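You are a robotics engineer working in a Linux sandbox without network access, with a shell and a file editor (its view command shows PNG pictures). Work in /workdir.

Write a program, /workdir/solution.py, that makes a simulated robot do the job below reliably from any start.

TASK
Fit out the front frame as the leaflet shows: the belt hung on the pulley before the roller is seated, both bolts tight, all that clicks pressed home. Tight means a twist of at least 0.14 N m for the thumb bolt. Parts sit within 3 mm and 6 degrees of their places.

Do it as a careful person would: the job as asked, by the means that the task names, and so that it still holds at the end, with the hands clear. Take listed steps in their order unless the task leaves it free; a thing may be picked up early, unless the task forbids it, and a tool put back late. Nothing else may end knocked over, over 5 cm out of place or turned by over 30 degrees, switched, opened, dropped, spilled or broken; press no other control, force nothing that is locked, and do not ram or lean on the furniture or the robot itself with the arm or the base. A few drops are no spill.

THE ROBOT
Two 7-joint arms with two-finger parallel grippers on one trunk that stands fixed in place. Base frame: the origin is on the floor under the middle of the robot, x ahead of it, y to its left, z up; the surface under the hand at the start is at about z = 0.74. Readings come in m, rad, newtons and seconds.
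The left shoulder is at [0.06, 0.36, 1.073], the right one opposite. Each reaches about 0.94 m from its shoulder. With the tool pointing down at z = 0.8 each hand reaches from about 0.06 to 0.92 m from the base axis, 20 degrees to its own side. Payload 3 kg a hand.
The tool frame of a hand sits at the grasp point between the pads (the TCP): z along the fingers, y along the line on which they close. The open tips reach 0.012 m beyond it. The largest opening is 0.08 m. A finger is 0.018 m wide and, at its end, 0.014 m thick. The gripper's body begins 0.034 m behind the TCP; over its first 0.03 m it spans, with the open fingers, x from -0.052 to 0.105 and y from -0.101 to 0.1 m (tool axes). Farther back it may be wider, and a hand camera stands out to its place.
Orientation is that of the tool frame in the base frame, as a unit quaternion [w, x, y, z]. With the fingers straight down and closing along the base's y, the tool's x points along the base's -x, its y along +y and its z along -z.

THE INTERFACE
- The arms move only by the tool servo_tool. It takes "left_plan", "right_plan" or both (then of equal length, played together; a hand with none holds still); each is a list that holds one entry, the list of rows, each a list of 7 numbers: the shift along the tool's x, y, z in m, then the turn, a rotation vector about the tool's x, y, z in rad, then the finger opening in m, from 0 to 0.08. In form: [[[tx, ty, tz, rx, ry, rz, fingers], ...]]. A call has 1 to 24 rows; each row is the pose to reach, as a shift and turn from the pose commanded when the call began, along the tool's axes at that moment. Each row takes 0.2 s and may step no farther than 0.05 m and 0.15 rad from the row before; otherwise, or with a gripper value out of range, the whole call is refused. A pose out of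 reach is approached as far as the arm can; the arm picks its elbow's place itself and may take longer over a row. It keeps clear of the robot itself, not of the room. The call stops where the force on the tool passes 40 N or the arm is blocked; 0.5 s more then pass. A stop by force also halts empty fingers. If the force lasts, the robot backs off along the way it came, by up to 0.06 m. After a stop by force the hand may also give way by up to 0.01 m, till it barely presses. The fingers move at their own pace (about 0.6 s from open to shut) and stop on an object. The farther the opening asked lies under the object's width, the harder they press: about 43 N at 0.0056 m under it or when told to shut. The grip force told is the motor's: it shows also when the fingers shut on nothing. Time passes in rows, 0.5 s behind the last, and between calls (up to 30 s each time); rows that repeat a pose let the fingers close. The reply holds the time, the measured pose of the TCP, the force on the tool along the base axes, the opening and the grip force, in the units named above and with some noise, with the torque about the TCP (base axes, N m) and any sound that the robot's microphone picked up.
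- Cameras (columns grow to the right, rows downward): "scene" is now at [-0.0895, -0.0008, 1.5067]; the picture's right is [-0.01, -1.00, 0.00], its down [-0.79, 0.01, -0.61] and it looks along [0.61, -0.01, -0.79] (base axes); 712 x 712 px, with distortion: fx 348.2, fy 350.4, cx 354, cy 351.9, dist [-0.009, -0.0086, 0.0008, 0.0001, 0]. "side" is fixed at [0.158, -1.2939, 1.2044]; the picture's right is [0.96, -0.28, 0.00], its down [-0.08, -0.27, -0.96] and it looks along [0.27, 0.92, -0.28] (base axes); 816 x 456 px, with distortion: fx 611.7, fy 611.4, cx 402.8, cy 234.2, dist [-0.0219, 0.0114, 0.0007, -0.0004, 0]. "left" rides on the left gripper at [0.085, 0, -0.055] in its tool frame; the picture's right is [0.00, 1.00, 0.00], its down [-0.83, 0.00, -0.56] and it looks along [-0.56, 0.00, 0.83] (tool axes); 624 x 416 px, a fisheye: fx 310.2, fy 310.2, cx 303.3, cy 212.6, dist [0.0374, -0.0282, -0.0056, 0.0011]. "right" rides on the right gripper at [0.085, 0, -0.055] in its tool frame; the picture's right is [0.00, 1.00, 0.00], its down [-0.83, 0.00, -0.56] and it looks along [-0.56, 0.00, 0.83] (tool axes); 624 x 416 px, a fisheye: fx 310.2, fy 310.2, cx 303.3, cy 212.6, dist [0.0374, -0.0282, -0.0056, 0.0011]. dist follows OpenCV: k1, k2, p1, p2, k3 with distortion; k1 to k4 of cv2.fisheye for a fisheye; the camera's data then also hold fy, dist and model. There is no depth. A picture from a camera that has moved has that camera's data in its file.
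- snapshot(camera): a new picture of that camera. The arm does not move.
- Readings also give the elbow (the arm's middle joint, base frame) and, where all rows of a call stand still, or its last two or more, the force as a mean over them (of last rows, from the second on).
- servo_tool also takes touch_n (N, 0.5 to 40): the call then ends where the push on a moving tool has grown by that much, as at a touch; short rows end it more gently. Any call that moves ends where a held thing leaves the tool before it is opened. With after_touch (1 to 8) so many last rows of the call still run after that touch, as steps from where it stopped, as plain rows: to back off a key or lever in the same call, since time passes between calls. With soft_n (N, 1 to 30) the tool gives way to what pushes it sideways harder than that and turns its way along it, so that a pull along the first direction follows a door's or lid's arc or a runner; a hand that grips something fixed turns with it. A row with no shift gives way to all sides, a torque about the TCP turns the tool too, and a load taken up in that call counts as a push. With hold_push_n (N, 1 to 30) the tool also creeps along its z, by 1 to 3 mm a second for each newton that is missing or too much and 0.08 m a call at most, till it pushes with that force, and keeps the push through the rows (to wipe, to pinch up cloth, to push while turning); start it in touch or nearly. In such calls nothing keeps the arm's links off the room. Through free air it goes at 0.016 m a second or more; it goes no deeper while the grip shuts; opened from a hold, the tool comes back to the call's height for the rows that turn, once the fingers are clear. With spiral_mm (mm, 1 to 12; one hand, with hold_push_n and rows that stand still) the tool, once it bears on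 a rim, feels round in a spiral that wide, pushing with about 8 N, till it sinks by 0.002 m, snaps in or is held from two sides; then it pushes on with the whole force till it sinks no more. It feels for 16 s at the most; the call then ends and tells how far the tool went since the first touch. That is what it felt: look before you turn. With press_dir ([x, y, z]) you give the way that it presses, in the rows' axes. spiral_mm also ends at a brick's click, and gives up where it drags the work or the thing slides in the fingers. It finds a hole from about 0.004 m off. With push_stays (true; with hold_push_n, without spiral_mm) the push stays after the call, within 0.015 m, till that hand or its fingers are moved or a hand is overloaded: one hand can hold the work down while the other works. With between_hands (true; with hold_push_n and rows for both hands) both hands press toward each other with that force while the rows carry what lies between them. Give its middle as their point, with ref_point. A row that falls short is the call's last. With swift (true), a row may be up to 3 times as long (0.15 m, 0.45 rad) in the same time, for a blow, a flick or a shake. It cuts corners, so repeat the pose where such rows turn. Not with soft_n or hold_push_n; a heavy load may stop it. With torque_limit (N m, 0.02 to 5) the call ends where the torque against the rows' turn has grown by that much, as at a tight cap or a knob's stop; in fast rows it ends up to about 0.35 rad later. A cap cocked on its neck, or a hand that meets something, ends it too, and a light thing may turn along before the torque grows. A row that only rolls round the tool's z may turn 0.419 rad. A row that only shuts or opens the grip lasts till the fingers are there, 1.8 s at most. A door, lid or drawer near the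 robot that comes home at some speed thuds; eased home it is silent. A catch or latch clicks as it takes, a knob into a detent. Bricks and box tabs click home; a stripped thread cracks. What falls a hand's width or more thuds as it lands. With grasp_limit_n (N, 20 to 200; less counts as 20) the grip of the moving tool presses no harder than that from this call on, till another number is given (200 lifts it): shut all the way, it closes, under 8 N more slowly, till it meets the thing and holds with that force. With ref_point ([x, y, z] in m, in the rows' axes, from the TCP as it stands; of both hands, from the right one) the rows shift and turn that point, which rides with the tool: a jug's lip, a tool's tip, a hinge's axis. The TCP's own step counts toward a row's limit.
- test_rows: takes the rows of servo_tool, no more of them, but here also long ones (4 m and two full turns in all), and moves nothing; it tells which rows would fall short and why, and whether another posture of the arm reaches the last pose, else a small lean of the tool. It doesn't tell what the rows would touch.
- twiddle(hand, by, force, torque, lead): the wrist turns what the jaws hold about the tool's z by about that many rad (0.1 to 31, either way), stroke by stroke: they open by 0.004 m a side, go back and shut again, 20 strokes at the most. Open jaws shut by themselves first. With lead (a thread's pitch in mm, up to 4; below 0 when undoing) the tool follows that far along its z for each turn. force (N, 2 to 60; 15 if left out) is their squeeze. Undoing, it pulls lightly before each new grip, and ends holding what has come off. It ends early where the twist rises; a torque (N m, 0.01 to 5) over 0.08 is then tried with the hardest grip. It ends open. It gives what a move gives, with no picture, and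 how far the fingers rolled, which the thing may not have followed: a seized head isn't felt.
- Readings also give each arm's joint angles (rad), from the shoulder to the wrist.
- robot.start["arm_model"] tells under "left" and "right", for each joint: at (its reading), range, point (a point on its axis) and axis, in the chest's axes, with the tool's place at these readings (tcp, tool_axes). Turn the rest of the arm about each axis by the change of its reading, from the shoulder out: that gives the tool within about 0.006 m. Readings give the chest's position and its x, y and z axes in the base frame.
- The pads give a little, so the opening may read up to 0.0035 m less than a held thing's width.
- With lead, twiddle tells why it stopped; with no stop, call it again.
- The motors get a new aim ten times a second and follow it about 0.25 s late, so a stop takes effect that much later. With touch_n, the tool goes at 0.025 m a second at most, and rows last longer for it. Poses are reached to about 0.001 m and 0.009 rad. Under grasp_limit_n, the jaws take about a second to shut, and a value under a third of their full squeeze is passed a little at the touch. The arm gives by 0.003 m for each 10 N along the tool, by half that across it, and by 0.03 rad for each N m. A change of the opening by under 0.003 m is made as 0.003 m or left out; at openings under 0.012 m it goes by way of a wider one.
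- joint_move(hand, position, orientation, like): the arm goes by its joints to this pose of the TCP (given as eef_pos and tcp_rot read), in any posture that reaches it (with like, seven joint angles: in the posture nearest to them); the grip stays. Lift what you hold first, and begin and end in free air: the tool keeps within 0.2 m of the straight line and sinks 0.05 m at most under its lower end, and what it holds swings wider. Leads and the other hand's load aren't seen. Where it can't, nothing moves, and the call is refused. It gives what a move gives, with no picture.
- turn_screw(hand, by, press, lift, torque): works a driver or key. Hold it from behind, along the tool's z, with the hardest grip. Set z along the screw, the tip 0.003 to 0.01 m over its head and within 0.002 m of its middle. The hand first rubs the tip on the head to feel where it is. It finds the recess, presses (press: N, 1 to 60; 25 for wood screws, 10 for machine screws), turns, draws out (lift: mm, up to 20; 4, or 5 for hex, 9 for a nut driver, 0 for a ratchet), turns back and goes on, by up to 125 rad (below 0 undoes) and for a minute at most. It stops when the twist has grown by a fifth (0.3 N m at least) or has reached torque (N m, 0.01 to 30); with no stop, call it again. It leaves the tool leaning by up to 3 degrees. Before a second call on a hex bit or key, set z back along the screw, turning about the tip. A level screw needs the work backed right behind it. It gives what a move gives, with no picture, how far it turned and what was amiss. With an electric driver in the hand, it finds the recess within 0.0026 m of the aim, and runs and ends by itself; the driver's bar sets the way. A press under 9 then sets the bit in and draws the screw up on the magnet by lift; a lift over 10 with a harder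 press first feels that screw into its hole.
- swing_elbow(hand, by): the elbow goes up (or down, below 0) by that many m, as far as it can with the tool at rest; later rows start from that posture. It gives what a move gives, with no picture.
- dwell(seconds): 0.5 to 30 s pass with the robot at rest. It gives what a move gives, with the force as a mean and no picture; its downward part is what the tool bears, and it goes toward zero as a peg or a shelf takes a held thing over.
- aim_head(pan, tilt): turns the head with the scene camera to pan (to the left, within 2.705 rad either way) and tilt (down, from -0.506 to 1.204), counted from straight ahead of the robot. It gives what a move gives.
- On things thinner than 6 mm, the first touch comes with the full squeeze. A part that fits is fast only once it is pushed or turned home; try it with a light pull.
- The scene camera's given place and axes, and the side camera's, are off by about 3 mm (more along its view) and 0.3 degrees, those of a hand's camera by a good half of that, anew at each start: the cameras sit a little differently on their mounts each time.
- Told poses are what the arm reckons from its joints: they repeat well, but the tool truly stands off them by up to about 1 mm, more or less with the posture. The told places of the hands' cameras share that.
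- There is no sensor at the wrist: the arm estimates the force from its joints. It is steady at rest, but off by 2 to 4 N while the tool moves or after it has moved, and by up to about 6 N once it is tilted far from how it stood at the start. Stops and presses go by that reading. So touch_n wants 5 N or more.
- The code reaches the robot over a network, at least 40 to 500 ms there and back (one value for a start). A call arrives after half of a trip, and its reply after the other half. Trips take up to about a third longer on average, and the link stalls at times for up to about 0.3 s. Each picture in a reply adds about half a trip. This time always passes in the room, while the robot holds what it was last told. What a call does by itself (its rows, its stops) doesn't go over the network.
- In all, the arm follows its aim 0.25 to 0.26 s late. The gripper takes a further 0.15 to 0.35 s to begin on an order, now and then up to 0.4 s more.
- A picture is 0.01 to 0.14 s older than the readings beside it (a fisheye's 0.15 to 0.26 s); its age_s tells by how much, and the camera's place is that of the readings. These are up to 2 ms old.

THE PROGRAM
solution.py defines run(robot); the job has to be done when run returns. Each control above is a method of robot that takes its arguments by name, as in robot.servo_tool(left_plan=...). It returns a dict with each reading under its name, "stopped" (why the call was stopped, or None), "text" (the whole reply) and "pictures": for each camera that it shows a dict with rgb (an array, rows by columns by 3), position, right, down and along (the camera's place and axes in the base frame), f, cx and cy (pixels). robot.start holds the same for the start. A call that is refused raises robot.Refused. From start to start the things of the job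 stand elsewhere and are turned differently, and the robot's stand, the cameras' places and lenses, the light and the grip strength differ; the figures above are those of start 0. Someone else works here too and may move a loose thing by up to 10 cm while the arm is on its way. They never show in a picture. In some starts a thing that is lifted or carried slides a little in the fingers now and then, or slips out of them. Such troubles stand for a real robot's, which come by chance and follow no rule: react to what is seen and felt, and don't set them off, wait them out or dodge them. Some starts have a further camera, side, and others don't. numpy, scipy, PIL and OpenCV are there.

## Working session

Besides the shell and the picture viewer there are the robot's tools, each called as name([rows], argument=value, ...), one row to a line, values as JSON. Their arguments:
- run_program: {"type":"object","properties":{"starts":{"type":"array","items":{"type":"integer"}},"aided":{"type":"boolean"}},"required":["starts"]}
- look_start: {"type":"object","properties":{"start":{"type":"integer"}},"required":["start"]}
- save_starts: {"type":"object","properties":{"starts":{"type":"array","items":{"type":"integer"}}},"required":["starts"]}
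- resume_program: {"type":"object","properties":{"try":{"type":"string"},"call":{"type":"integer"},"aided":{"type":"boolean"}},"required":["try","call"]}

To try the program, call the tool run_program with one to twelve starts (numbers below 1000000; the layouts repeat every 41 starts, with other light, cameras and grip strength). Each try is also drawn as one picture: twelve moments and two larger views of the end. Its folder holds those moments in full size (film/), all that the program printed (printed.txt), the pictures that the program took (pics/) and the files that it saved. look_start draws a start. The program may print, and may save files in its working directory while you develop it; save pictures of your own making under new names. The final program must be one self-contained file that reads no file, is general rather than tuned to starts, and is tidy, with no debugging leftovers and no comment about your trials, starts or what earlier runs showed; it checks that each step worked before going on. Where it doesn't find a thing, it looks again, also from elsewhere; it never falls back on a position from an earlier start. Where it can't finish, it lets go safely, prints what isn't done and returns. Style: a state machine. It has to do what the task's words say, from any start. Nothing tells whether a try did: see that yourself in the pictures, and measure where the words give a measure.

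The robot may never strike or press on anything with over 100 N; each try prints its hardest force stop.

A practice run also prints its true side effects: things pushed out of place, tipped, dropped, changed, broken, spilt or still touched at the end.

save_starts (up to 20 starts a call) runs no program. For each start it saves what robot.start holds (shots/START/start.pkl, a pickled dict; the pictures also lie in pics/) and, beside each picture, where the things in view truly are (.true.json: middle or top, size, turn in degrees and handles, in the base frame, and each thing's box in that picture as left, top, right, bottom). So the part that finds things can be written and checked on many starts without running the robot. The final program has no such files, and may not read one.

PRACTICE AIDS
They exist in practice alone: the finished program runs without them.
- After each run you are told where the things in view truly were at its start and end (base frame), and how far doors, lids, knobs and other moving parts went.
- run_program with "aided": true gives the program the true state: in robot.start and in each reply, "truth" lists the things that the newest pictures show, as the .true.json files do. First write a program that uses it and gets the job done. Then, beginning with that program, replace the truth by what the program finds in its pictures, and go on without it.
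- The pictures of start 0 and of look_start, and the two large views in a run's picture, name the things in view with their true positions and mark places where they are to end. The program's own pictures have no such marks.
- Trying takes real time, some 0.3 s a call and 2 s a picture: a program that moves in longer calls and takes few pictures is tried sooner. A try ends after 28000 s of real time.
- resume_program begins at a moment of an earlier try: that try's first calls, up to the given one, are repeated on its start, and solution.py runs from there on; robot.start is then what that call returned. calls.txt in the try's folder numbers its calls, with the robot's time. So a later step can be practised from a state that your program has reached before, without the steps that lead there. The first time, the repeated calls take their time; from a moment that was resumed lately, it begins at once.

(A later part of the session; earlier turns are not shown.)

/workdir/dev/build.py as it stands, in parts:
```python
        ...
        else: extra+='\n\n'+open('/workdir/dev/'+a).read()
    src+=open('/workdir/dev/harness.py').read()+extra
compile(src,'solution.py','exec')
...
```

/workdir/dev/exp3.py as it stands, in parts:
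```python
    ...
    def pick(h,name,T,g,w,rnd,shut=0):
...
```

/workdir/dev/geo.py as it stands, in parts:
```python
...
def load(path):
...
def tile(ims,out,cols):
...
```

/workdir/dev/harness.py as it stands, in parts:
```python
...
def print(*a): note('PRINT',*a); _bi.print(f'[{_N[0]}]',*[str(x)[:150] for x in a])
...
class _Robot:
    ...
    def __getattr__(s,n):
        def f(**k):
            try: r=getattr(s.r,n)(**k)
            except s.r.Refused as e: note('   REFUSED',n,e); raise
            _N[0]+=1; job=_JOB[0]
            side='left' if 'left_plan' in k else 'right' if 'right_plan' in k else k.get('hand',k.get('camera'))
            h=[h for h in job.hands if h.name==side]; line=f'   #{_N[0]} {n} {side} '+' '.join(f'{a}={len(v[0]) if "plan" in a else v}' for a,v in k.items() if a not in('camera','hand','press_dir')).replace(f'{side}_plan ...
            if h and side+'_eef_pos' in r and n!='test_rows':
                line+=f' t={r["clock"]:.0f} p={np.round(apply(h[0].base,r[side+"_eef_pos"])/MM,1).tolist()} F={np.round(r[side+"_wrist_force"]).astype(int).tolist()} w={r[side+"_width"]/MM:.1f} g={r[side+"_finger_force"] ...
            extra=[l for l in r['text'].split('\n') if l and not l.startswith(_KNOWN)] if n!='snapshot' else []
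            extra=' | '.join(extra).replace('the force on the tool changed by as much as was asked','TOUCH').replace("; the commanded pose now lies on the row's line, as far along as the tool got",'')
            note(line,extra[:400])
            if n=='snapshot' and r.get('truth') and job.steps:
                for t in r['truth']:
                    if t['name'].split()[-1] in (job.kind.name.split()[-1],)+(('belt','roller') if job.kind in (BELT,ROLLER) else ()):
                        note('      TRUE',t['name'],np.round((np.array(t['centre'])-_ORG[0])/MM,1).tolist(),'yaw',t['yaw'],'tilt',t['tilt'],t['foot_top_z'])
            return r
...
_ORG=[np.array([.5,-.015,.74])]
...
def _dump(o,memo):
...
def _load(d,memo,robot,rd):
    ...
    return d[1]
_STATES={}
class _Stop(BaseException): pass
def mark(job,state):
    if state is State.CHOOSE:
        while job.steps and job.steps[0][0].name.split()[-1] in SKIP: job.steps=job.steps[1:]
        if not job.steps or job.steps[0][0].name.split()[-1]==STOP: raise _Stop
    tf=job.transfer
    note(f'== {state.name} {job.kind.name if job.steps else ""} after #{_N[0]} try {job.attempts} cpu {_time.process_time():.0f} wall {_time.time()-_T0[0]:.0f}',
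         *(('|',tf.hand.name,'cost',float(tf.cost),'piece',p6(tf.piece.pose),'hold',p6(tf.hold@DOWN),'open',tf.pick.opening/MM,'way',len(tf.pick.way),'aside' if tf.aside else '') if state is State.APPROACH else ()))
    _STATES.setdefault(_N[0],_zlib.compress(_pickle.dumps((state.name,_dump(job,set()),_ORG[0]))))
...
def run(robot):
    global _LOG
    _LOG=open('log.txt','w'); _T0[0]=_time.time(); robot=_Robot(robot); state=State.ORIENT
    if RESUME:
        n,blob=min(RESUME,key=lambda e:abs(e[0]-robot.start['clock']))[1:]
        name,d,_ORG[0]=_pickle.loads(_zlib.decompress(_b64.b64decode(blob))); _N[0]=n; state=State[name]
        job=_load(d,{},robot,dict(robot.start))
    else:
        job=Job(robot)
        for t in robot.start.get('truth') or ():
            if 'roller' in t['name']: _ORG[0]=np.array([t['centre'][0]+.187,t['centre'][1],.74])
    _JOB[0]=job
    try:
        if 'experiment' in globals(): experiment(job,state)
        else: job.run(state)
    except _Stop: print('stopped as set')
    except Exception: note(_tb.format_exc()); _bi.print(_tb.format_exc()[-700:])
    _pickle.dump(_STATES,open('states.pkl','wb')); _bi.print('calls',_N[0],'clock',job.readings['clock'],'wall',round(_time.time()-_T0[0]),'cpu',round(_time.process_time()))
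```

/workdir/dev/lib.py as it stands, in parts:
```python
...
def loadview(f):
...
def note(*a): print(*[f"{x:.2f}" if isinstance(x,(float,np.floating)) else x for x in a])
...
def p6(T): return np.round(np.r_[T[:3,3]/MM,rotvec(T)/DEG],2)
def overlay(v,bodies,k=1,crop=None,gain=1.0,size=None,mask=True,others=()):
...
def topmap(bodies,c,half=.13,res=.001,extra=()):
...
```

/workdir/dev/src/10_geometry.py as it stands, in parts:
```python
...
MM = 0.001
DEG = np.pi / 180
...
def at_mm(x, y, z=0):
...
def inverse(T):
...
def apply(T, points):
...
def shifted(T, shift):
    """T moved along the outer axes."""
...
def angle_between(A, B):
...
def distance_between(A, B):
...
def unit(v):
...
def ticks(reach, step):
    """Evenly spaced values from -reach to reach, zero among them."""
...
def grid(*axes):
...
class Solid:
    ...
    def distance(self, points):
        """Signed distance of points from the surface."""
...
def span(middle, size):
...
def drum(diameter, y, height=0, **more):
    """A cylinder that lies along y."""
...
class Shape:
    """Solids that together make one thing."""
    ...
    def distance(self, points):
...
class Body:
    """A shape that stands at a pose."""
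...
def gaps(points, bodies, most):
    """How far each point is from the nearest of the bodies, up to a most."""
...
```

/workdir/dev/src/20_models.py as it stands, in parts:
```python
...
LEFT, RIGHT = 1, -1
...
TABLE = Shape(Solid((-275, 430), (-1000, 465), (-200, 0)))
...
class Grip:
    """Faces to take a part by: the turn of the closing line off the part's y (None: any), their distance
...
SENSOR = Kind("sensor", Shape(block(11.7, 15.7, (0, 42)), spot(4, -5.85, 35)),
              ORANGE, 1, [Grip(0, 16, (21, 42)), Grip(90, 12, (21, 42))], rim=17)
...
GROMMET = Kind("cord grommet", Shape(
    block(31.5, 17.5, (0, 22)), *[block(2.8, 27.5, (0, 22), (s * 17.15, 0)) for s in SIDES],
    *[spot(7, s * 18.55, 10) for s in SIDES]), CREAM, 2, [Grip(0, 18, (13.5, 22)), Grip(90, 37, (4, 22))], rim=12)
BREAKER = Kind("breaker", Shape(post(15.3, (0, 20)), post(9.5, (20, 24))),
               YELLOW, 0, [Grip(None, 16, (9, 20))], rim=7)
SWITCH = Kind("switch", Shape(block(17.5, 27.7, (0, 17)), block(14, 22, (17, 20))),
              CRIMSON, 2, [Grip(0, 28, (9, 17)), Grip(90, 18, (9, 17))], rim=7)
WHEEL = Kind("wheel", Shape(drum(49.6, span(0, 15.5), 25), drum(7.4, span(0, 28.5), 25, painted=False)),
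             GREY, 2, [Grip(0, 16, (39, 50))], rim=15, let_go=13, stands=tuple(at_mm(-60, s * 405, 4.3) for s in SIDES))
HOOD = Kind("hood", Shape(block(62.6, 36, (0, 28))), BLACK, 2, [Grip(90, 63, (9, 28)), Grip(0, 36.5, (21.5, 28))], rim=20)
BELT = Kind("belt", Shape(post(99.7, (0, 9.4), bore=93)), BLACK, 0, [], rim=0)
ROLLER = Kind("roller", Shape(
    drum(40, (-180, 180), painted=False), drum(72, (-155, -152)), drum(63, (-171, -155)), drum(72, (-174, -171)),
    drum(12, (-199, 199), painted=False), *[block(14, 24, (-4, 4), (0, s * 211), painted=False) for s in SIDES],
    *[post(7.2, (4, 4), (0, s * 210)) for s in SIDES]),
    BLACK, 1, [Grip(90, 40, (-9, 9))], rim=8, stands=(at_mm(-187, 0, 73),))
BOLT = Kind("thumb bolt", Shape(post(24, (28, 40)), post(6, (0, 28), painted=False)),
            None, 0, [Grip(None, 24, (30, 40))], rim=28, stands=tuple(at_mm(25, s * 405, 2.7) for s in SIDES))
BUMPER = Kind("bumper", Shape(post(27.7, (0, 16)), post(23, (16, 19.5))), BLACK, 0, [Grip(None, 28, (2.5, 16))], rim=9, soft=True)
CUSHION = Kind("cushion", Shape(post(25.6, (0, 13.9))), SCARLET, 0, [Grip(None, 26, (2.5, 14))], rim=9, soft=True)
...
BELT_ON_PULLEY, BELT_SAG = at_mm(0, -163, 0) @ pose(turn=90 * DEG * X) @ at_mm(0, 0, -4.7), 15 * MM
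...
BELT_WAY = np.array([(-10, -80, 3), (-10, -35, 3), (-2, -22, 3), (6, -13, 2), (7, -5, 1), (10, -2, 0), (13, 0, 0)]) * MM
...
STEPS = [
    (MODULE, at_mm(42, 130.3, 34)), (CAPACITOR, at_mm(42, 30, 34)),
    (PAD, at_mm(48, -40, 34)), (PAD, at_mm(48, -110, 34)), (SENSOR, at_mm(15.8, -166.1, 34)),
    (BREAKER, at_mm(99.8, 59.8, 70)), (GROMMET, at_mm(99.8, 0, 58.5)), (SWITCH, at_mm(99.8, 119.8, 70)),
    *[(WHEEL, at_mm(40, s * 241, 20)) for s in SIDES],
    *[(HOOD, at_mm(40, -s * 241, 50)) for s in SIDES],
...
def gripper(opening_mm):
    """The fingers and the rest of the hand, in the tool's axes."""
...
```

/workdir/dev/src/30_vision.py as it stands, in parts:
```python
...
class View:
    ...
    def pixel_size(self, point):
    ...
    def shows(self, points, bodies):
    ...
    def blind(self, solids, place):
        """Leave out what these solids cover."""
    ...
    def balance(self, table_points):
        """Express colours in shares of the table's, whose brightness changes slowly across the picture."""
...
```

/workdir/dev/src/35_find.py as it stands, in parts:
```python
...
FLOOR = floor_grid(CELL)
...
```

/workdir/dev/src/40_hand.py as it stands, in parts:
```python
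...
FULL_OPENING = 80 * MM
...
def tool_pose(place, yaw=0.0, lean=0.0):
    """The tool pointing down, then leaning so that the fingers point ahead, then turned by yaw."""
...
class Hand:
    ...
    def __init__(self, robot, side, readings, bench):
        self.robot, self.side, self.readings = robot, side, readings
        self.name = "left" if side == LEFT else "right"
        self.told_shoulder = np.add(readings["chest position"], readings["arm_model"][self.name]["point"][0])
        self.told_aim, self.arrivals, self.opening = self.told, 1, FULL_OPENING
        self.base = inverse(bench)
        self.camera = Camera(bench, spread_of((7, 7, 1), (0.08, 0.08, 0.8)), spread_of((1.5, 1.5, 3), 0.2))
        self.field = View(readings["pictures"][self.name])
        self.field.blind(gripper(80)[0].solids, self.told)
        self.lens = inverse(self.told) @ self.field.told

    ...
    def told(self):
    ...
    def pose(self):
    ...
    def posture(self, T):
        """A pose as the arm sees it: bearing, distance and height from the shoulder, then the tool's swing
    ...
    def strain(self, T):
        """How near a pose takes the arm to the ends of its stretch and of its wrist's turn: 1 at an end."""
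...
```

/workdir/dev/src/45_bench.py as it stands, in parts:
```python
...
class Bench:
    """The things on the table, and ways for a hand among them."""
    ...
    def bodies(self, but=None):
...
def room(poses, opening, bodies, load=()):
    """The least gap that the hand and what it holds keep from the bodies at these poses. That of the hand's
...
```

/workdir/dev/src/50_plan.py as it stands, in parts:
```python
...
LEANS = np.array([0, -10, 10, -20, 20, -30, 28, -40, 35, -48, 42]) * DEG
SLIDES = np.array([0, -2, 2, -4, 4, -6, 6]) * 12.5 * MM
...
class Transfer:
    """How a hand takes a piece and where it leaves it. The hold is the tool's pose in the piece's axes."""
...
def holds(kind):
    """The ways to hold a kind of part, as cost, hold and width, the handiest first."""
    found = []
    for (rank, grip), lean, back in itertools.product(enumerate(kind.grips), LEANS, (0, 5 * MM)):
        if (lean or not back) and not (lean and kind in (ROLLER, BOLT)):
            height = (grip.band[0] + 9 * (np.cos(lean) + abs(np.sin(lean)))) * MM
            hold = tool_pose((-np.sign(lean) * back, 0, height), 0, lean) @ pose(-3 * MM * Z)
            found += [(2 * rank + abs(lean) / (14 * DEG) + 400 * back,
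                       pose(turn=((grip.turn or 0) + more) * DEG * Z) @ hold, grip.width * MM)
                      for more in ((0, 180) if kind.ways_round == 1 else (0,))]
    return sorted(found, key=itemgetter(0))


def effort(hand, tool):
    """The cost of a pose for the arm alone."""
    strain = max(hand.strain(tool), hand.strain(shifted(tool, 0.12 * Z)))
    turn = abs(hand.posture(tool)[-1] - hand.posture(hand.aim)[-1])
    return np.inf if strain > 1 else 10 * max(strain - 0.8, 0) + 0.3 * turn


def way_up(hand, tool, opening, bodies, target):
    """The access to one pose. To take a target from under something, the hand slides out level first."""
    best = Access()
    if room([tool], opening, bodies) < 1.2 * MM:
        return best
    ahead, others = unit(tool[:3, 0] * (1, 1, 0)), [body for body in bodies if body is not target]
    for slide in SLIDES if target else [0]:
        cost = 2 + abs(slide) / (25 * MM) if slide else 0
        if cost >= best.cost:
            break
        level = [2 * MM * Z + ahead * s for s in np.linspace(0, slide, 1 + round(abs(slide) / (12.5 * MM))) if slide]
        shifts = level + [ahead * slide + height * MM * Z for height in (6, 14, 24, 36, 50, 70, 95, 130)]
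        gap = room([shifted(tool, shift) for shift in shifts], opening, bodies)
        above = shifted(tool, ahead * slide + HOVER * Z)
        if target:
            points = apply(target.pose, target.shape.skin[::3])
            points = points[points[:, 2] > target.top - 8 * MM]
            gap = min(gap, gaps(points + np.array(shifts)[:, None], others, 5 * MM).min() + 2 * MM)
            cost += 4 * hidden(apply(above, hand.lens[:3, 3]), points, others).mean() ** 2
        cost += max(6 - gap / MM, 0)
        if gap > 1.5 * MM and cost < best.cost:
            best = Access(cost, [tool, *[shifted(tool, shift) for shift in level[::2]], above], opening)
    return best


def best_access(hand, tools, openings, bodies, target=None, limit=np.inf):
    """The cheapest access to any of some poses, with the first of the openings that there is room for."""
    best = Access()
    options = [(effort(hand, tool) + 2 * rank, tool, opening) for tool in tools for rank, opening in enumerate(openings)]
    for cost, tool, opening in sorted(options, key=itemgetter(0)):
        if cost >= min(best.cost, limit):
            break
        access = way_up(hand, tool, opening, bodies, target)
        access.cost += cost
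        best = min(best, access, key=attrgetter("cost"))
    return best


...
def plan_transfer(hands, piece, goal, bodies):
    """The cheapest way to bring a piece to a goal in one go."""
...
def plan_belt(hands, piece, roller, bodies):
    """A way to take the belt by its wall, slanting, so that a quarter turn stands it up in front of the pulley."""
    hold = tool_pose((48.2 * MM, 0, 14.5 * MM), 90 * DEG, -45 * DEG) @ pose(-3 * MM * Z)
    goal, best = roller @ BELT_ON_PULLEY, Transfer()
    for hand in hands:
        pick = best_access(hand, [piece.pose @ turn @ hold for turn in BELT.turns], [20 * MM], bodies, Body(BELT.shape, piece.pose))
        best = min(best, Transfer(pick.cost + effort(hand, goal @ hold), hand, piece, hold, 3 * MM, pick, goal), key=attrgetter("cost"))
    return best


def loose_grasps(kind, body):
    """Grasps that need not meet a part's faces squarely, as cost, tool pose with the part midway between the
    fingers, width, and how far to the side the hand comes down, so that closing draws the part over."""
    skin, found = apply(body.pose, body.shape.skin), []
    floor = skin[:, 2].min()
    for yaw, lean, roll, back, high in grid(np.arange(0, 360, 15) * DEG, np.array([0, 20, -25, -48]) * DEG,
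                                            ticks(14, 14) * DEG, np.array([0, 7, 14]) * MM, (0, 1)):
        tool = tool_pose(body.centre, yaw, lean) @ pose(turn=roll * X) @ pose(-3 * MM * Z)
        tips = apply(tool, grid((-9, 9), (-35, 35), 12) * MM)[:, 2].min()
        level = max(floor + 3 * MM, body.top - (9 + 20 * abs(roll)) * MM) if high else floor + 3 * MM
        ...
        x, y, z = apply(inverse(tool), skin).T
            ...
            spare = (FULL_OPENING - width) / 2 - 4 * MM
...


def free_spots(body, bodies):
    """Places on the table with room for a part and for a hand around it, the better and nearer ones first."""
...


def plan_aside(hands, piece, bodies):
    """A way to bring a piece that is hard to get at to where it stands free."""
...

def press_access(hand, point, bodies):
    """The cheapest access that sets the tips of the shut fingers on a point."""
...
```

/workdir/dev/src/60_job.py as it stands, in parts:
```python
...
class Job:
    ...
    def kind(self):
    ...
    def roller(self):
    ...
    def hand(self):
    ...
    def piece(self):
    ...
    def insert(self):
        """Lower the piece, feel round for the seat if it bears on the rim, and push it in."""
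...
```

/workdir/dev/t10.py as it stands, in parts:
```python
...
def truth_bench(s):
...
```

```bash
cd /workdir/dev; python - <<'EOF'
s=open('harness.py').read()
s=s.replace("_STATES={}\n","""_STATES={}; _LOOKS={}; _look0=Bench.look
def _look(self,hand,held=()):
    v=_look0(self,hand,held); job=_JOB[0]
    _LOOKS[_N[0]]=_zlib.compress(_pickle.dumps((v.pose,hand.name,{k:x for k,x in job.readings.items() if k not in('pictures','text')},_dump(job,set()),_CUR[0],_ORG[0])))
    d=p6(v.dbg[1])
    if max(map(abs,d[:3]))>2 or v.frame_score<.5: note('  registered',d,'score',v.frame_score,'points',v.dbg[3])
    return v
Bench.look=_look; _CUR=[None]
""").replace("    tf=job.transfer\n","    tf=job.transfer; _CUR[0]=state.name\n").replace("    _pickle.dump(_STATES,","    _pickle.dump(_LOOKS,open('looks.pkl','wb')); _pickle.dump(_STATES,")
s=s.replace("if n=='snapshot' and r.get('truth') and job.steps:","if n=='snapshot' and r.get('truth') and job.steps and _CUR[0] not in('SEARCH','ORIENT'):")
open('harness.py','w').write(s)
open('lib.py','a').write('''
import zlib,os,functools
_h=open('/workdir/dev/harness.py').read()
exec(_h[_h.index('_CONST='):_h.index('_STATES=')])
class _Robot: start={}; Refused=KeyError
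def rundir(run): return sorted(glob.glob(f'/workdir/runs/{run}*'),key=len)[0]
def picture_of(run,n):
    d=rundir(run); snaps=[int(l.split()[0]) for l in open(d+'/calls.txt') if 'snapshot' in l]
    fs=sorted([f for f in glob.glob(d+'/pics/*.png') if not os.path.basename(f).startswith('000_')],key=lambda f:int(os.path.basename(f).split('_')[0]))
    return fs[snaps.index(n)-len(snaps)]
@functools.cache
def looks(run): return pickle.load(open(rundir(run)+'/looks.pkl','rb'))
def look_list(run): return [(n,pickle.loads(zlib.decompress(b))[4]) for n,b in looks(run).items()]
def job_at(run,n):
    st=pickle.load(open(rundir(run)+'/states.pkl','rb')); name,d,org=pickle.loads(zlib.decompress(st[max(k for k in st if k<=n)]))
    rd={}; job=_load(d,{},_Robot(),rd)
    for h in job.hands:
        x,y,z,w=Rotation.from_matrix(h.told_aim[:3,:3]).as_quat(); rd.update({h.name+'_eef_pos':h.told_aim[:3,3],h.name+'_tcp_rot':[w,x,y,z],h.name+'_width':h.opening})
    return job
def moment(run,n):
    vp,name,rd,d,state,org=pickle.loads(zlib.decompress(looks(run)[n])); job=_load(d,{},_Robot(),rd); job.state=state; job.org=org
    h=[h for h in job.hands if h.name==name][0]; v=loadview(picture_of(run,n)); v.pose=vp; v.blind(gripper(round(h.width/MM))[0].solids,h.pose)
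    table = FLOOR[::2, ::2].reshape(-1, 3) * (1, 1, 0) + 2 * MM * Z
    v.balance(table[v.shows(table, job.bench.bodies())]); v.hand=h
    return job,v
def true_pose(job,kind,near):
    c=[t for t in job.readings.get('truth') or () if t['name'].split()[-1]==kind.name.split()[-1]]
    if c:
        t=min(c,key=lambda t:np.linalg.norm(np.array(t['centre'])-job.org-near[:3,3])); return (np.array(t['centre'])-job.org),t['yaw'],t['tilt']
''')
EOF
cat > /tmp/t.py <<'EOF'
import sys; sys.path.insert(0,'/workdir/dev')
from lib import *
ims=[]
for run,n in [('011_start1',86),('011_start1',106),('011_start4',81),('011_start4',102),('011_start1',120),('011_start1',144),('011_start1',149),('011_start1',49),('011_start1',113)]:
    n=min([int(l.split()[0]) for l in open(rundir(run)+'/calls.txt') if 'snapshot' in l],key=lambda k:abs(k-n))
    v=loadview(picture_of(run,n)); ims.append(overlay(v,[],1.5,None,1.1,mask=False)[:460,200:750])
tile(ims,'/tmp/a.png',3)
EOF
python /tmp/t.py; ./lg.sh 011_start4 78 84;  ./lg.sh 011_start4 99 103
```

```text
   #78 left rows=6 t=190 p=[-207.4,-288.0,24.2] F=[1,-1,-1] w=14.5 g=43 
   #79 left rows=11 t=193 p=[-207.0,-288.6,94.5] F=[3,0,-1] w=14.5 g=43 
== CARRY breaker after #79 try 1 
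   #80 left rows=24 t=198 p=[98.5,58.4,113.2] F=[2,0,0] w=14.5 g=43 
   #81 left rows=3 t=200 p=[98.5,58.5,112.1] F=[2,1,0] w=14.5 g=43 
   #82 snapshot left  
held 0.47 0.48 [0.4,-0.2,0.0,-0.0,0.0,-0.0] 1.44 0.54 [2.4,-0.9,2.6,0.2,-1.1,0.0]
== INSERT breaker after #82 try 1 
   #83 left rows=4 t=201 p=[99.9,55.8,108.6] F=[2,0,-1] w=14.5 g=43 
   #84 left rows=12 touch_n=8 t=203 p=[99.6,55.9,101.6] F=[1,1,0] w=14.5 g=43  7 (left hand): TOUCH
  high 7.13
   #99 left rows=6 t=246 p=[-114.0,306.8,26.2] F=[1,-1,0] w=16.2 g=43 
   #100 left rows=11 t=249 p=[-113.6,306.4,95.5] F=[1,-1,-1] w=16.2 g=43 
== CARRY cord grommet after #100 try 1 
   #101 left rows=24 t=254 p=[99.4,-0.2,108.0] F=[0,0,0] w=16.2 g=43 
   #102 snapshot left  
      TRUE cord grommet [97.0,1.0,93.0] yaw -90.00 tilt 0 [0.822,0.844]
held 0.61 0.40 [-2.2,-0.1,0.4,-0.0,0.1,-0.0] 0.75 0.40 [-4.8,-0.4,3.5,0.0,0.7,-0.1]
== INSERT cord grommet after #102 try 1 
   #103 left rows=4 t=256 p=[104.7,-0.5,105.3] F=[1,-1,-1] w=16.2 g=42 
```

View /tmp/a.png

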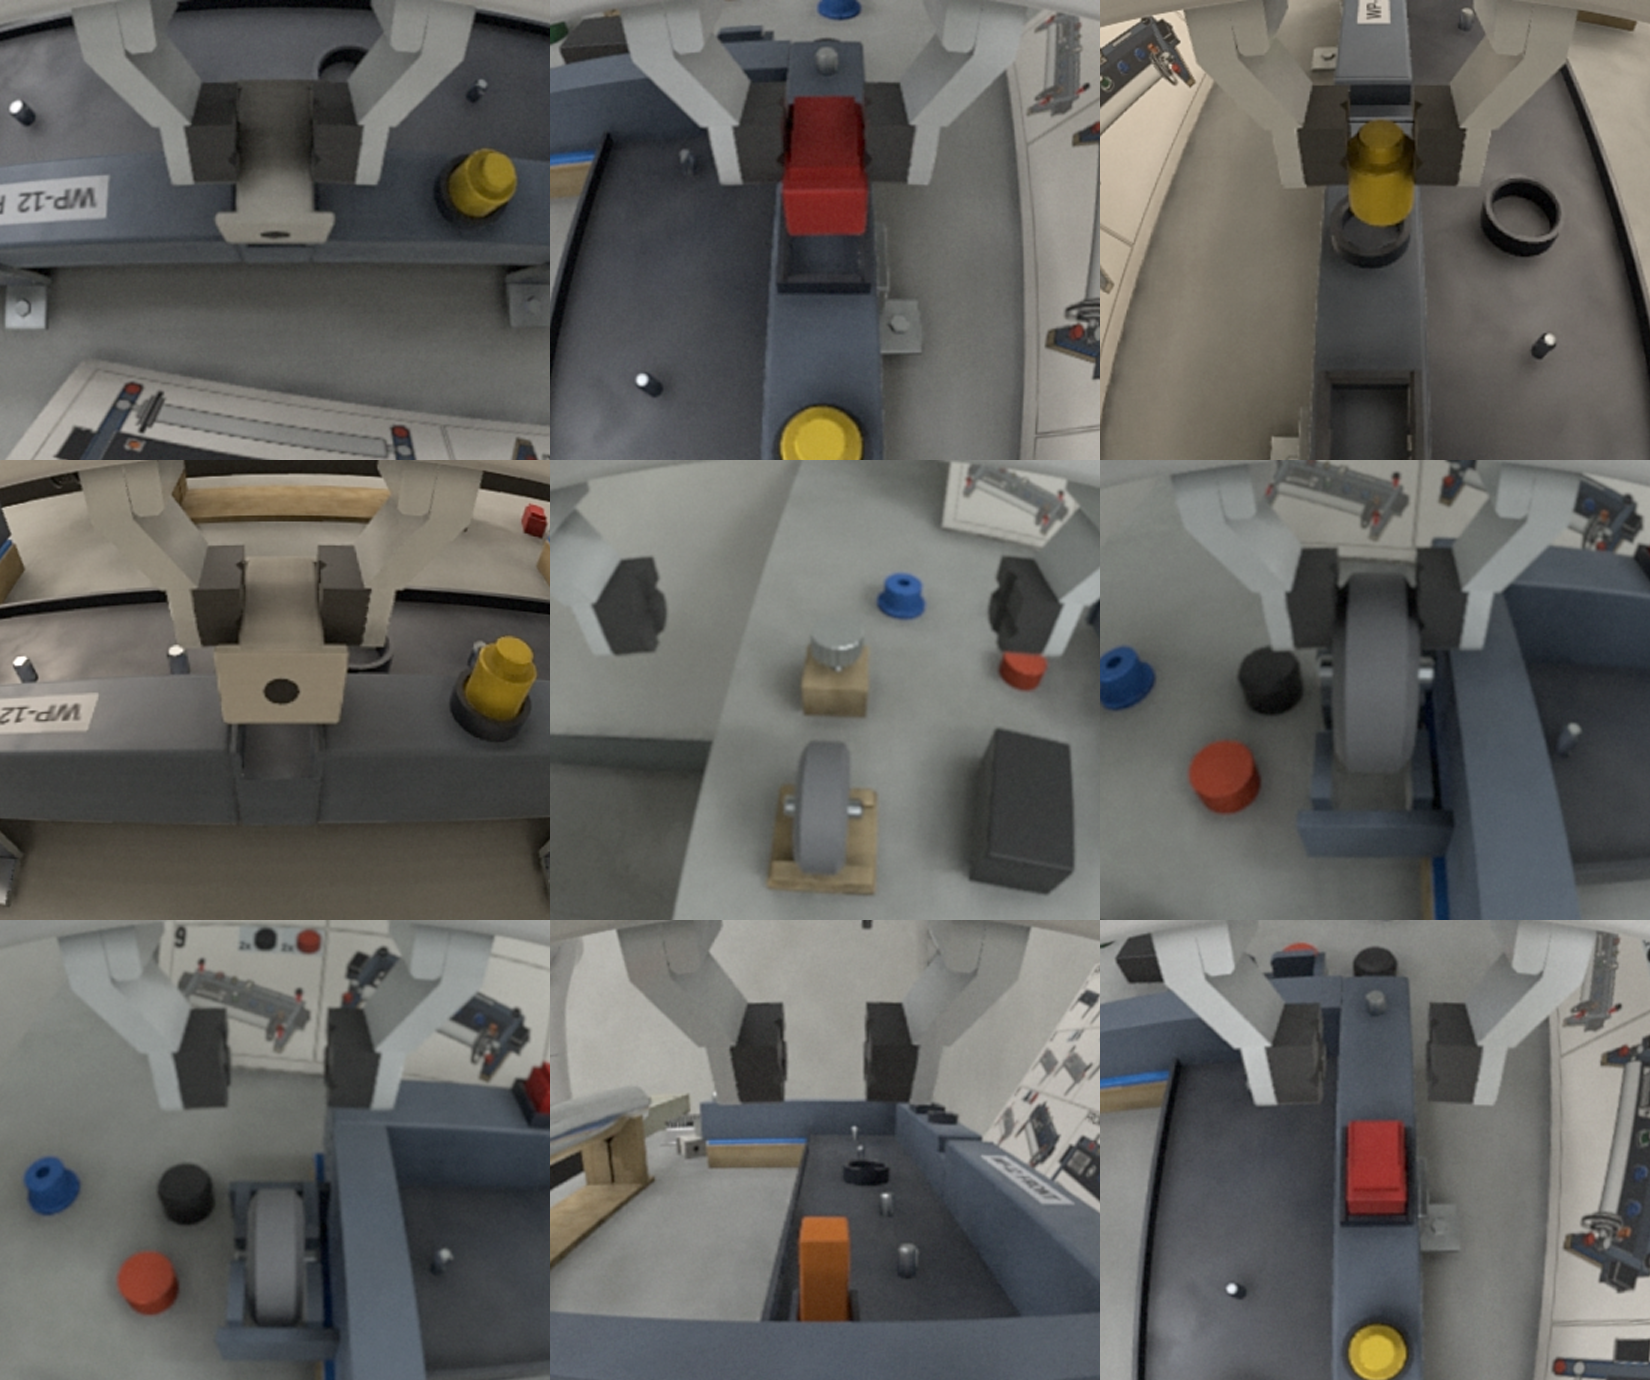

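```bash
cat > /tmp/t.py <<'EOF'
import sys; sys.path.insert(0,'/workdir/dev')
from lib import *
job=job_at('011_start1',227); p=[p for p in job.bench.pieces if p.kind is BELT][0]; b=job.bench.bodies(p)
hold = tool_pose((48.2 * MM, 0, 14.5 * MM), 90 * DEG, -45 * DEG) @ pose(-3 * MM * Z)
G=job.roller.pose@BELT_ON_PULLEY@hold
for h in job.hands:
    print(h.name,h.strain(G),effort(h,G),h.posture(G)/DEG,h.strain(shifted(G,BELT_WAY[0])))
    print([(round(effort(h,p.pose@t@hold),1),round(room([p.pose@t@hold],.02,b)/MM,1),round(way_up(h,p.pose@t@hold,.02,b,Body(BELT.shape,p.pose)).cost,1)) for t in BELT.turns])
print(len(gripper(80)[0].skin),len(gripper(80)[1].skin),len(BELT.shape.skin))
t=time.time(); [room([G],.02,b) for _ in range(100)]; print(time.time()-t)
EOF
cd /workdir/dev; OMP_NUM_THREADS=1 python /tmp/t.py | sed 's/np.float64//g'
```

```text
left 1.0558095541538384 inf [ -61.33   36.01  -14.8    21.59   39.48   -0.   -208.67] 1.2568605945140927
[(inf, (1.8), (0.3)), ((2.1), (1.8), (0.3)), ((0.8), (1.8), (0.3)), ((0.4), (1.8), (0.3)), ((0.3), (1.8), (2.6)), ((0.3), (1.8), (0.3)), ((1.1), (1.8), (0.3)), (inf, (1.8), (0.3)), (inf, (1.8), (0.3)), (inf, (1.8), (0.3)), (inf, (1.8), (0.3)), (inf, (1.8), (2.1)), (inf, (0.4), inf), (inf, (-1.0), inf), (inf, (-1.0), inf), (inf, (-1.0), inf), (inf, (-1.0), inf), (inf, (-1.0), inf), (inf, (0.2), inf), (inf, (-0.1), inf), (inf, (1.8), (2.1)), (inf, (1.2), inf), (inf, (1.8), (1.1)), (inf, (1.8), (0.3))]
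right 0.9397180223430819 inf [ 29.54  19.88 -14.67  39.15 -22.19   0.    60.46] 0.9855693341766346
[((2.0), (1.8), (0.3)), (inf, (1.8), (0.3)), (inf, (1.8), (0.3)), (inf, (1.8), (0.3)), (inf, (1.8), (2.6)), (inf, (1.8), (0.3)), (inf, (1.8), (0.3)), (inf, (1.8), (0.3)), (inf, (1.8), (0.3)), (inf, (1.8), (0.3)), (inf, (1.8), (0.3)), (inf, (1.8), (2.1)), (inf, (0.4), inf), ((0.8), (-1.0), inf), ((0.3), (-1.0), inf), ((0.2), (-1.0), inf), ((0.1), (-1.0), inf), ((0.0), (-1.0), inf), ((0.0), (0.2), inf), ((0.1), (-0.1), inf), ((0.2), (1.8), (2.1)), ((0.3), (1.2), inf), ((0.3), (1.8), (1.1)), ((0.5), (1.8), (0.3))]
1288 2770 752
0.15093135833740234
```

```bash
cat > /tmp/t.py <<'EOF'
import sys; sys.path.insert(0,'/workdir/dev')
from lib import *
def mom(run,n):
    job=job_at(run,n); f=picture_of(run,n); h=job.hands['right' in f]; v=loadview(f); v.pose=h.base@v.told@h.camera.mount; v.tool=h.base@v.told@inverse(h.lens); return job,v
W=Shape(drum(50, span(0, 18), 25), drum(8, span(0, 30), 25, painted=False))
ims=[]
for run,n,sh,T in [('011_start1',120,W,at_mm(-60,405,4.3)),('011_start1',120,BOLT.shape,BOLT.stands[0]),('011_start1',149,W,at_mm(40,241,20)),('011_start1',126,W,at_mm(-60,405,4.3)),
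    ('011_start1',113,SWITCH.shape,STEPS[7][1]),('011_start1',99,SWITCH.shape,None),('011_start1',71,BREAKER.shape,STEPS[5][1]),('011_start4',109,GROMMET.shape,at_mm(100,0,58.3)),('011_start1',79,GROMMET.shape,None),('011_start1',203,HOOD.shape,at_mm(40,-241,50)),('011_start4',66,SENSOR.shape,STEPS[4][1]),('011_start4',27,SENSOR.shape,None)]:
    n=min([int(l.split()[0]) for l in open(rundir(run)+'/calls.txt') if 'snapshot' in l],key=lambda k:abs(k-n))
    job,v=mom(run,n); b=Body(sh,job.piece.pose if T is None else T)
    ims.append(overlay(v,[b],400*v.pixel_size(b.centre)/b.shape.radius/2.3,b.centre,1.2,(400,400),mask=False))
tile(ims,'/tmp/a.png',4)
EOF
cd /workdir/dev; OMP_NUM_THREADS=1 python /tmp/t.py
```

```text
(no output)
```

View /tmp/a.png

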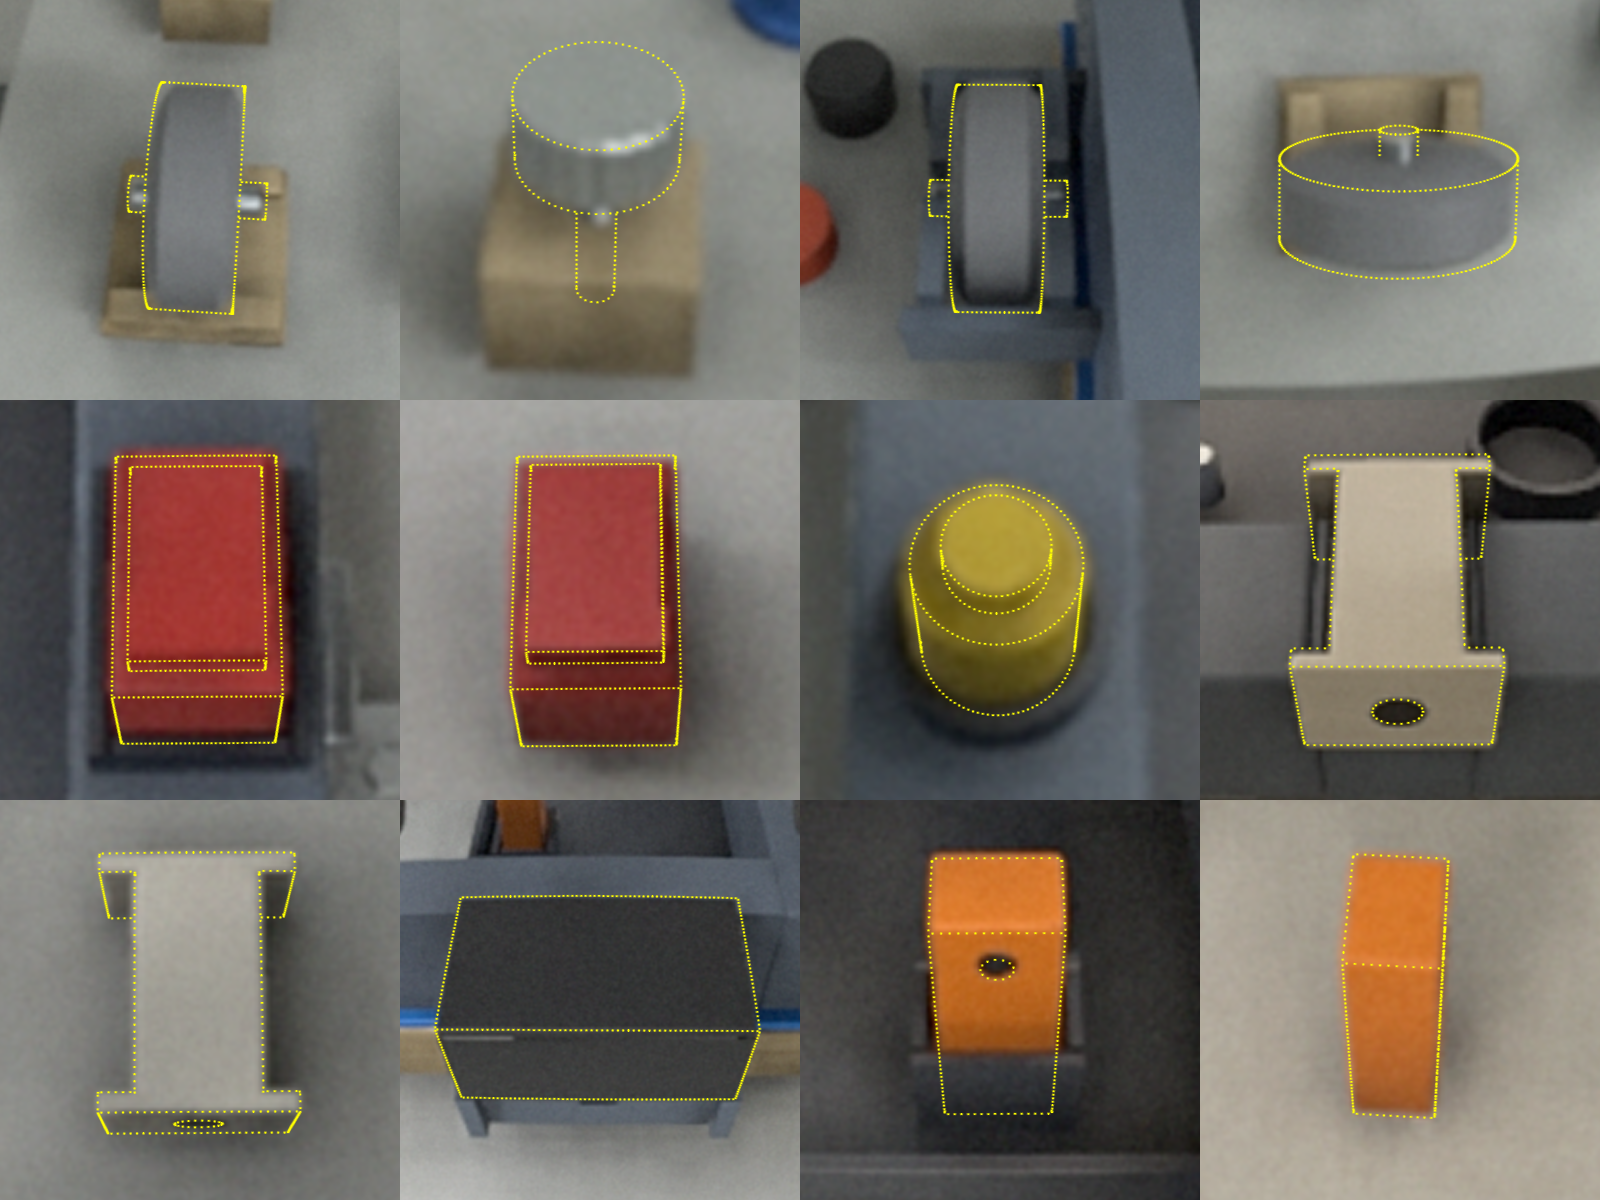

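```bash
cd /workdir/dev; cp src/50_plan.py old_plan.py; python - <<'EOF'
p='src/50_plan.py'; s=open(p).read()
i=s.index("def loose_grasps("); j=s.index("def free_spots(")
s=s[:i]+s[j:]
i=s.index("def plan_aside("); j=s.index("def press_access(")
s=s[:i]+'''@cache
def pushers():
    """Ways to push along x with a finger that just clears the floor at the origin: cost, tool pose and opening."""
    found = []
    for yaw, lean, roll, finger in grid(np.arange(0, 360, 22.5) * DEG, np.array([0, 18, -25, -47]) * DEG,
                                        ticks(16, 16) * DEG, (0, LEFT, RIGHT)):
        tool, opening = tool_pose((0, 0, 0), yaw, lean) @ pose(turn=roll * X), abs(finger) * FULL_OPENING
        skin = gripper(round(opening / MM))[0].skin
        tip = apply(tool, skin[skin[:, 1] * finger >= 0])
        lowest = tip[:, 2].min()
        if lowest < apply(tool, skin)[:, 2].min() + 1 * MM:
            tip = tip[tip[:, 2] < lowest + 15 * MM]
            cost = abs(lean) / (40 * DEG) + abs(roll) / (12 * DEG) + 2 * np.sin(2 * yaw) ** 2 + abs(finger) / 2
            found.append((cost, shifted(tool, (-tip[:, 0].max(), -tip[:, 1].mean(), 3.5 * MM - lowest)), opening))
    return sorted(found, key=itemgetter(0))


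def plan_push(hands, piece, bodies):
    """A way to push a piece that is hard to get at along the floor, to where there is more room round it."""
    body, best = Body(piece.kind.shape, piece.pose), Transfer()
    skin, lengths = apply(piece.pose, body.shape.skin), np.arange(1, 9) * 12 * MM
    foot, things = np.r_[body.centre[:2], skin[:, 2].min()], [*bodies, body]
    for heading in np.arange(0, 360, 22.5) * DEG:
        axes = pose(foot, heading * Z)
        shifts = np.outer(lengths, axes[:3, 0])
        free = gaps(skin[skin[:, 2] > foot[2] + 2 * MM] + shifts[:, None], bodies, 1 * MM).min(1) > -1 * MM
        shifts = shifts[np.minimum.accumulate(free & on_table(foot + shifts, body.shape.radius + 8 * MM))]
        costs = (75 * MM - headroom(foot + shifts, bodies, 75 * MM)) / (6 * MM) + lengths[:len(shifts)] / (40 * MM)
        behind = axes @ pose((apply(inverse(axes), skin)[:, 0].min() - 4 * MM) * X)
        for cost, tool, opening in pushers() if len(shifts) > 1 else ():
            if cost + costs[1:].min() >= best.cost:
                break
            tool = behind @ tool
            hand = min(hands, key=lambda hand: effort(hand, tool))
            cost += effort(hand, tool)
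            if cost + costs[1:].min() < best.cost and room([tool], opening, things) > 2 * MM:
                ends = list(itertools.takewhile(lambda end: room([end], opening, bodies) > 2 * MM,
                                                (shifted(tool, shift) for shift in shifts)))
                if len(ends) > 1 and cost + costs[1:len(ends)].min() < best.cost:
                    last, access = 1 + costs[1:len(ends)].argmin(), way_up(hand, tool, opening, things, slides=SLIDES)
                    access.way = access.way and [ends[last], *access.way]
                    push = Transfer(cost + costs[last] + access.cost, hand, piece, pick=access, goal=shifted(piece.pose, shifts[last]))
                    best = min(best, push, key=attrgetter("cost"))
    return best


'''+s[j:]
i=s.index("def free_spots("); j=s.index("@cache\ndef pushers")
s=s[:i]+'''def on_table(points, margin):
    return TABLE.distance(points * (1, 1, 0) + TABLE.centre * Z) < -margin


def headroom(spots, bodies, most):
    """How far places on the floor are from what is tall enough to be in the way of a hand's body."""
    return gaps(spots + 70 * MM * Z, [body for body in bodies if body.top > 45 * MM], most)


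def free_spots(body, bodies):
    """Places on the table with room for a part and for a hand around it, the better and nearer ones first."""
    spots = FLOOR[::4, ::4].reshape(-1, 3)
    spots = spots[(spots[:, 2] == 0) & on_table(spots, body.shape.radius + 15 * MM)]
    spots = spots[gaps(spots + 10 * MM * Z, [b for b in bodies if b.shape is not TABLE], 0.2) > body.shape.radius + 25 * MM]
    return spots[np.argsort(0.12 * np.linalg.norm(spots - body.centre, axis=1) - headroom(spots, bodies, 0.12))]


'''+s[j:]
s=s.replace('''def way_up(hand, tool, opening, bodies, target):
    """The access to one pose. To take a target from under something, the hand slides out level first."""''','''def way_up(hand, tool, opening, bodies, target=None, slides=(0,)):
    """The access to one pose. To get out from under something, the hand may first slide level."""''')
s=s.replace('''    ahead, others = unit(tool[:3, 0] * (1, 1, 0)), [body for body in bodies if body is not target]
    for slide in SLIDES if target else [0]:''','''    ahead = unit(tool[:3, 0] * (1, 1, 0))
    for slide in slides:''').replace("[:, None], others, 5 * MM)","[:, None], bodies, 5 * MM)").replace("points, others).mean()","points, bodies).mean()")
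s=s.replace("access = way_up(hand, tool, opening, bodies, target)","access = way_up(hand, tool, opening, bodies, target, SLIDES if target else (0,))")
s=s.replace('''    for (rank, grip), lean, back in itertools.product(enumerate(kind.grips), LEANS, (0, 5 * MM)):
        if (lean or not back) and not (lean and kind in (ROLLER, BOLT)):
            height = (grip.band[0] + 9 * (np.cos(lean) + abs(np.sin(lean)))) * MM
            hold = tool_pose((-np.sign(lean) * back, 0, height), 0, lean) @ pose(-3 * MM * Z)
            found += [(2 * rank + abs(lean) / (14 * DEG) + 400 * back,
                       pose(turn=((grip.turn or 0) + more) * DEG * Z) @ hold, grip.width * MM)
                      for more in ((0, 180) if kind.ways_round == 1 else (0,))]
''','''    for (rank, grip), lean, back, high in itertools.product(enumerate(kind.grips), LEANS, (0, 5 * MM), (0, 1)):
        spare = grip.band[1] - grip.band[0] - 8 - 5 * abs(np.sin(lean))
        if (back and not lean) or (high and spare < 4) or ((lean or high) and kind in (ROLLER, BOLT)):
            continue
        height = (grip.band[0] + high * spare + 9 * (np.cos(lean) + abs(np.sin(lean)))) * MM
        hold = tool_pose((-np.sign(lean) * back, 0, height), 0, lean) @ pose(-3 * MM * Z)
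        found += [(2 * rank + abs(lean) / (14 * DEG) + 400 * back + 4 * high,
                   pose(turn=((grip.turn or 0) + more) * DEG * Z) @ hold, grip.width * MM)
                  for more in ((0, 180) if kind.ways_round == 1 else (0,))]
''')
s=s.replace('''    strain = max(hand.strain(tool), hand.strain(shifted(tool, 0.12 * Z)))
    turn = abs(hand.posture(tool)[-1] - hand.posture(hand.aim)[-1])
    return np.inf if strain > 1 else 10 * max(strain - 0.8, 0) + 0.3 * turn''','''    strain = max(hand.strain(tool), hand.strain(shifted(tool, max(0.13 - tool[2, 3], 0) * Z)))
    turn = abs(hand.posture(tool)[-1] - hand.posture(hand.aim)[-1])
    failures = sum(distance_between(tool, T) < 40 * MM and angle_between(tool, T) < 16 * DEG for T in hand.failed_at)
    return np.inf if strain > 1 else 10 * max(strain - 0.8, 0) + 0.3 * turn + 4 * failures''')
s=s.replace("Transfer(pick.cost + effort(hand, goal @ hold), hand, piece, hold, 3 * MM, pick, goal)","Transfer(pick.cost, hand, piece, hold, 3 * MM, pick, goal)").replace("    for hand in hands:\n        pick = best_access(hand, [piece.pose @ turn @ hold for turn in BELT","    for hand in (hand for hand in hands if hand.strain(goal @ hold) < 1):\n        pick = best_access(hand, [piece.pose @ turn @ hold for turn in BELT")
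open(p,'w').write(s)
p='src/40_hand.py'; s=open(p).read()
s=s.replace("        self.base = inverse(bench)\n","        self.base, self.failed_at = inverse(bench), []\n"); open(p,'w').write(s)
p='src/20_models.py'; s=open(p).read()
s=s.replace("drum(49.6, span(0, 15.5), 25), drum(7.4, span(0, 28.5), 25","drum(49.4, span(0, 16.6), 25), drum(7.6, span(0, 29.5), 25").replace("[Grip(0, 16, (39, 50))], rim=15, let_go=13","[Grip(0, 18, (41, 50))], rim=15, let_go=10.5")
open(p,'w').write(s)
EOF
cat > t11.py <<'EOF'
from t10 import *
ims=[]
C=[(0,GROMMET,1),(8,GROMMET,1),(12,GROMMET,1),(18,GROMMET,1),(26,GROMMET,1),(5,GROMMET,1),(7,GROMMET,1),(11,GROMMET,1),(15,GROMMET,1),(27,GROMMET,1),(29,GROMMET,1),(33,GROMMET,1),(37,GROMMET,1),(0,HOOD,1),(2,HOOD,-1),(21,HOOD,1),(29,HOOD,1),(31,HOOD,-1),(14,BUMPER,1),(30,BUMPER,1),(11,BUMPER,1),(24,CUSHION,-1),(9,CUSHION,-1)]
def case(c):
    s,kind,side=c
    hands,bench=truth_bench(s)
    for k,seat in STEPS:
        if k is kind or (k is BUMPER and kind is CUSHION): break
        ps=[p for p in bench.pieces if p.kind is k and p.pose is not None and not p.fitted]
        if ps: p=ps[0]; p.pose,p.fitted=seat,True
    seat=[T for k,T in STEPS if k is kind and T[1,3]*side>=0][0]
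    p=[p for p in bench.pieces if p.kind is kind and p.pose[1,3]*side>0][0]; b=bench.bodies(p); c0=p.pose[:3,3]
    ex=[(apply(p.pose,kind.shape.skin),(255,0,0))]; line=f'{s} {kind.name}'; t=time.time()
    for k in range(3):
        tf=plan_transfer(hands,p,seat,b)
        if tf.hand: line+=f' direct {tf.cost:.0f}'; break
        tf=plan_push(hands,p,b)
        if not tf.hand: line+=' NONE'; break
        f,r=gripper(round(tf.pick.opening/MM))
        if k==0: ex=[(apply(tf.pick.way[1],r.skin),(200,200,200)),(apply(tf.pick.way[1],f.skin),(0,255,255))]+ex
        ex.append((apply(tf.goal,kind.shape.skin),(255,160,0)))
        line+=f' push {tf.cost:.0f} {tf.hand.name} open {tf.pick.opening} z {tf.pick.way[0][:3,2]} by {(tf.goal-p.pose)[:2,3]/MM} way {len(tf.pick.way)};'; p.pose=tf.goal
    print(line,round(time.time()-t),flush=True)
    im=topmap(b,c0,.13,.001,ex); cv2.putText(im,f'{s}',(2,14),0,.45,(255,255,255),1); return im
from multiprocessing import Pool
def f(i): return case(C[i])
tile(Pool(2).map(f,range(len(C)),1),'/tmp/a.png',6)
EOF
OMP_NUM_THREADS=1 python t11.py
```

```text
0 cord grommet push 12 right open 0.0 z [ 0.52 -0.52 -0.68] by [  9.18 -22.17] way 3; NONE 26
18 cord grommet push 7 right open 0.0 z [ 0.68 -0.28 -0.68] by [36.74 88.69] way 3; direct 3 5
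26 cord grommet NONE 16
5 cord grommet push 11 right open 0.0 z [ 0.16 -0.39 -0.91] by [  0. -24.] way 3; NONE 28
27 cord grommet direct 15 2
15 cord grommet push 13 right open 0.0 z [ 0.52 -0.54 -0.66] by [  9.18 -22.17] way 3; NONE 29
29 cord grommet push 13 right open 0.0 z [ 0.68 -0.28 -0.68] by [36.  0.] way 3; push 20 right open 0.0 z [ 0.28 -0.7  -0.66] by [ 16.97 -16.97] way 5; NONE 41
0 hood push 5 left open 0.08 z [-0. -0. -1.] by [-22.17  -9.18] way 3; direct 10 11
2 hood direct 14 1
31 hood push 4 right open 0.0 z [ 0.12  0.29 -0.95] by [-22.17   9.18] way 3; direct 10 6
29 hood push 6 left open 0.08 z [-0. -0. -1.] by [-22.17  -9.18] way 3; push 6 right open 0.0 z [ 0.28 -0.41 -0.87] by [22.17  9.18] way 3; push 6 left open 0.08 z [-0. -0. -1.] by [-22.17  -9.18] way 3; 33
30 bumper push 6 left open 0.08 z [ 0.  0. -1.] by [-16.97  16.97] way 3; direct 6 14
24 cushion push 11 right open 0.08 z [-0.3   0.3  -0.91] by [-9.18 22.17] way 3; NONE 32multiprocessing.pool.RemoteTraceback: 
"""
Traceback (most recent call last):
  File "/workdir/dev/t11.py", line 26, in f
    def f(i): return case(C[i])
                     ~~~~^^^^^^
  File "/workdir/dev/t11.py", line 17, in case
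    tf=plan_push(hands,p,b)
  File "/workdir/dev/src/50_plan.py", line 163, in plan_push
    costs = (75 * MM - headroom(foot + shifts, bodies, 75 * MM)) / (6 * MM) + lengths[:len(shifts)] / (40 * MM)
                       ~~~~~~~~^^^^^^^^^^^^^^^^^^^^^^^^^^^^^^^^
  File "/workdir/dev/src/50_plan.py", line 125, in headroom
    return gaps(spots + 70 * MM * Z, [body for body in bodies if body.top > 45 * MM], most)
  File "/workdir/dev/src/10_geometry.py", line 300, in gaps
    lowest, highest = flat.min(0) - most, flat.max(0) + most
                      ~~~~~~~~^^^
ValueError: zero-size array to reduction operation minimum which has no identity
"""

The above exception was the direct cause of the following exception:

Traceback (most recent call last):
  File "/workdir/dev/t11.py", line 27, in <module>
    tile(Pool(2).map(f,range(len(C)),1),'/tmp/a.png',6)
         ~~~~~~~~~~~^^^^^^^^^^^^^^^^^^^
ValueError: zero-size array to reduction operation minimum which has no identity
```

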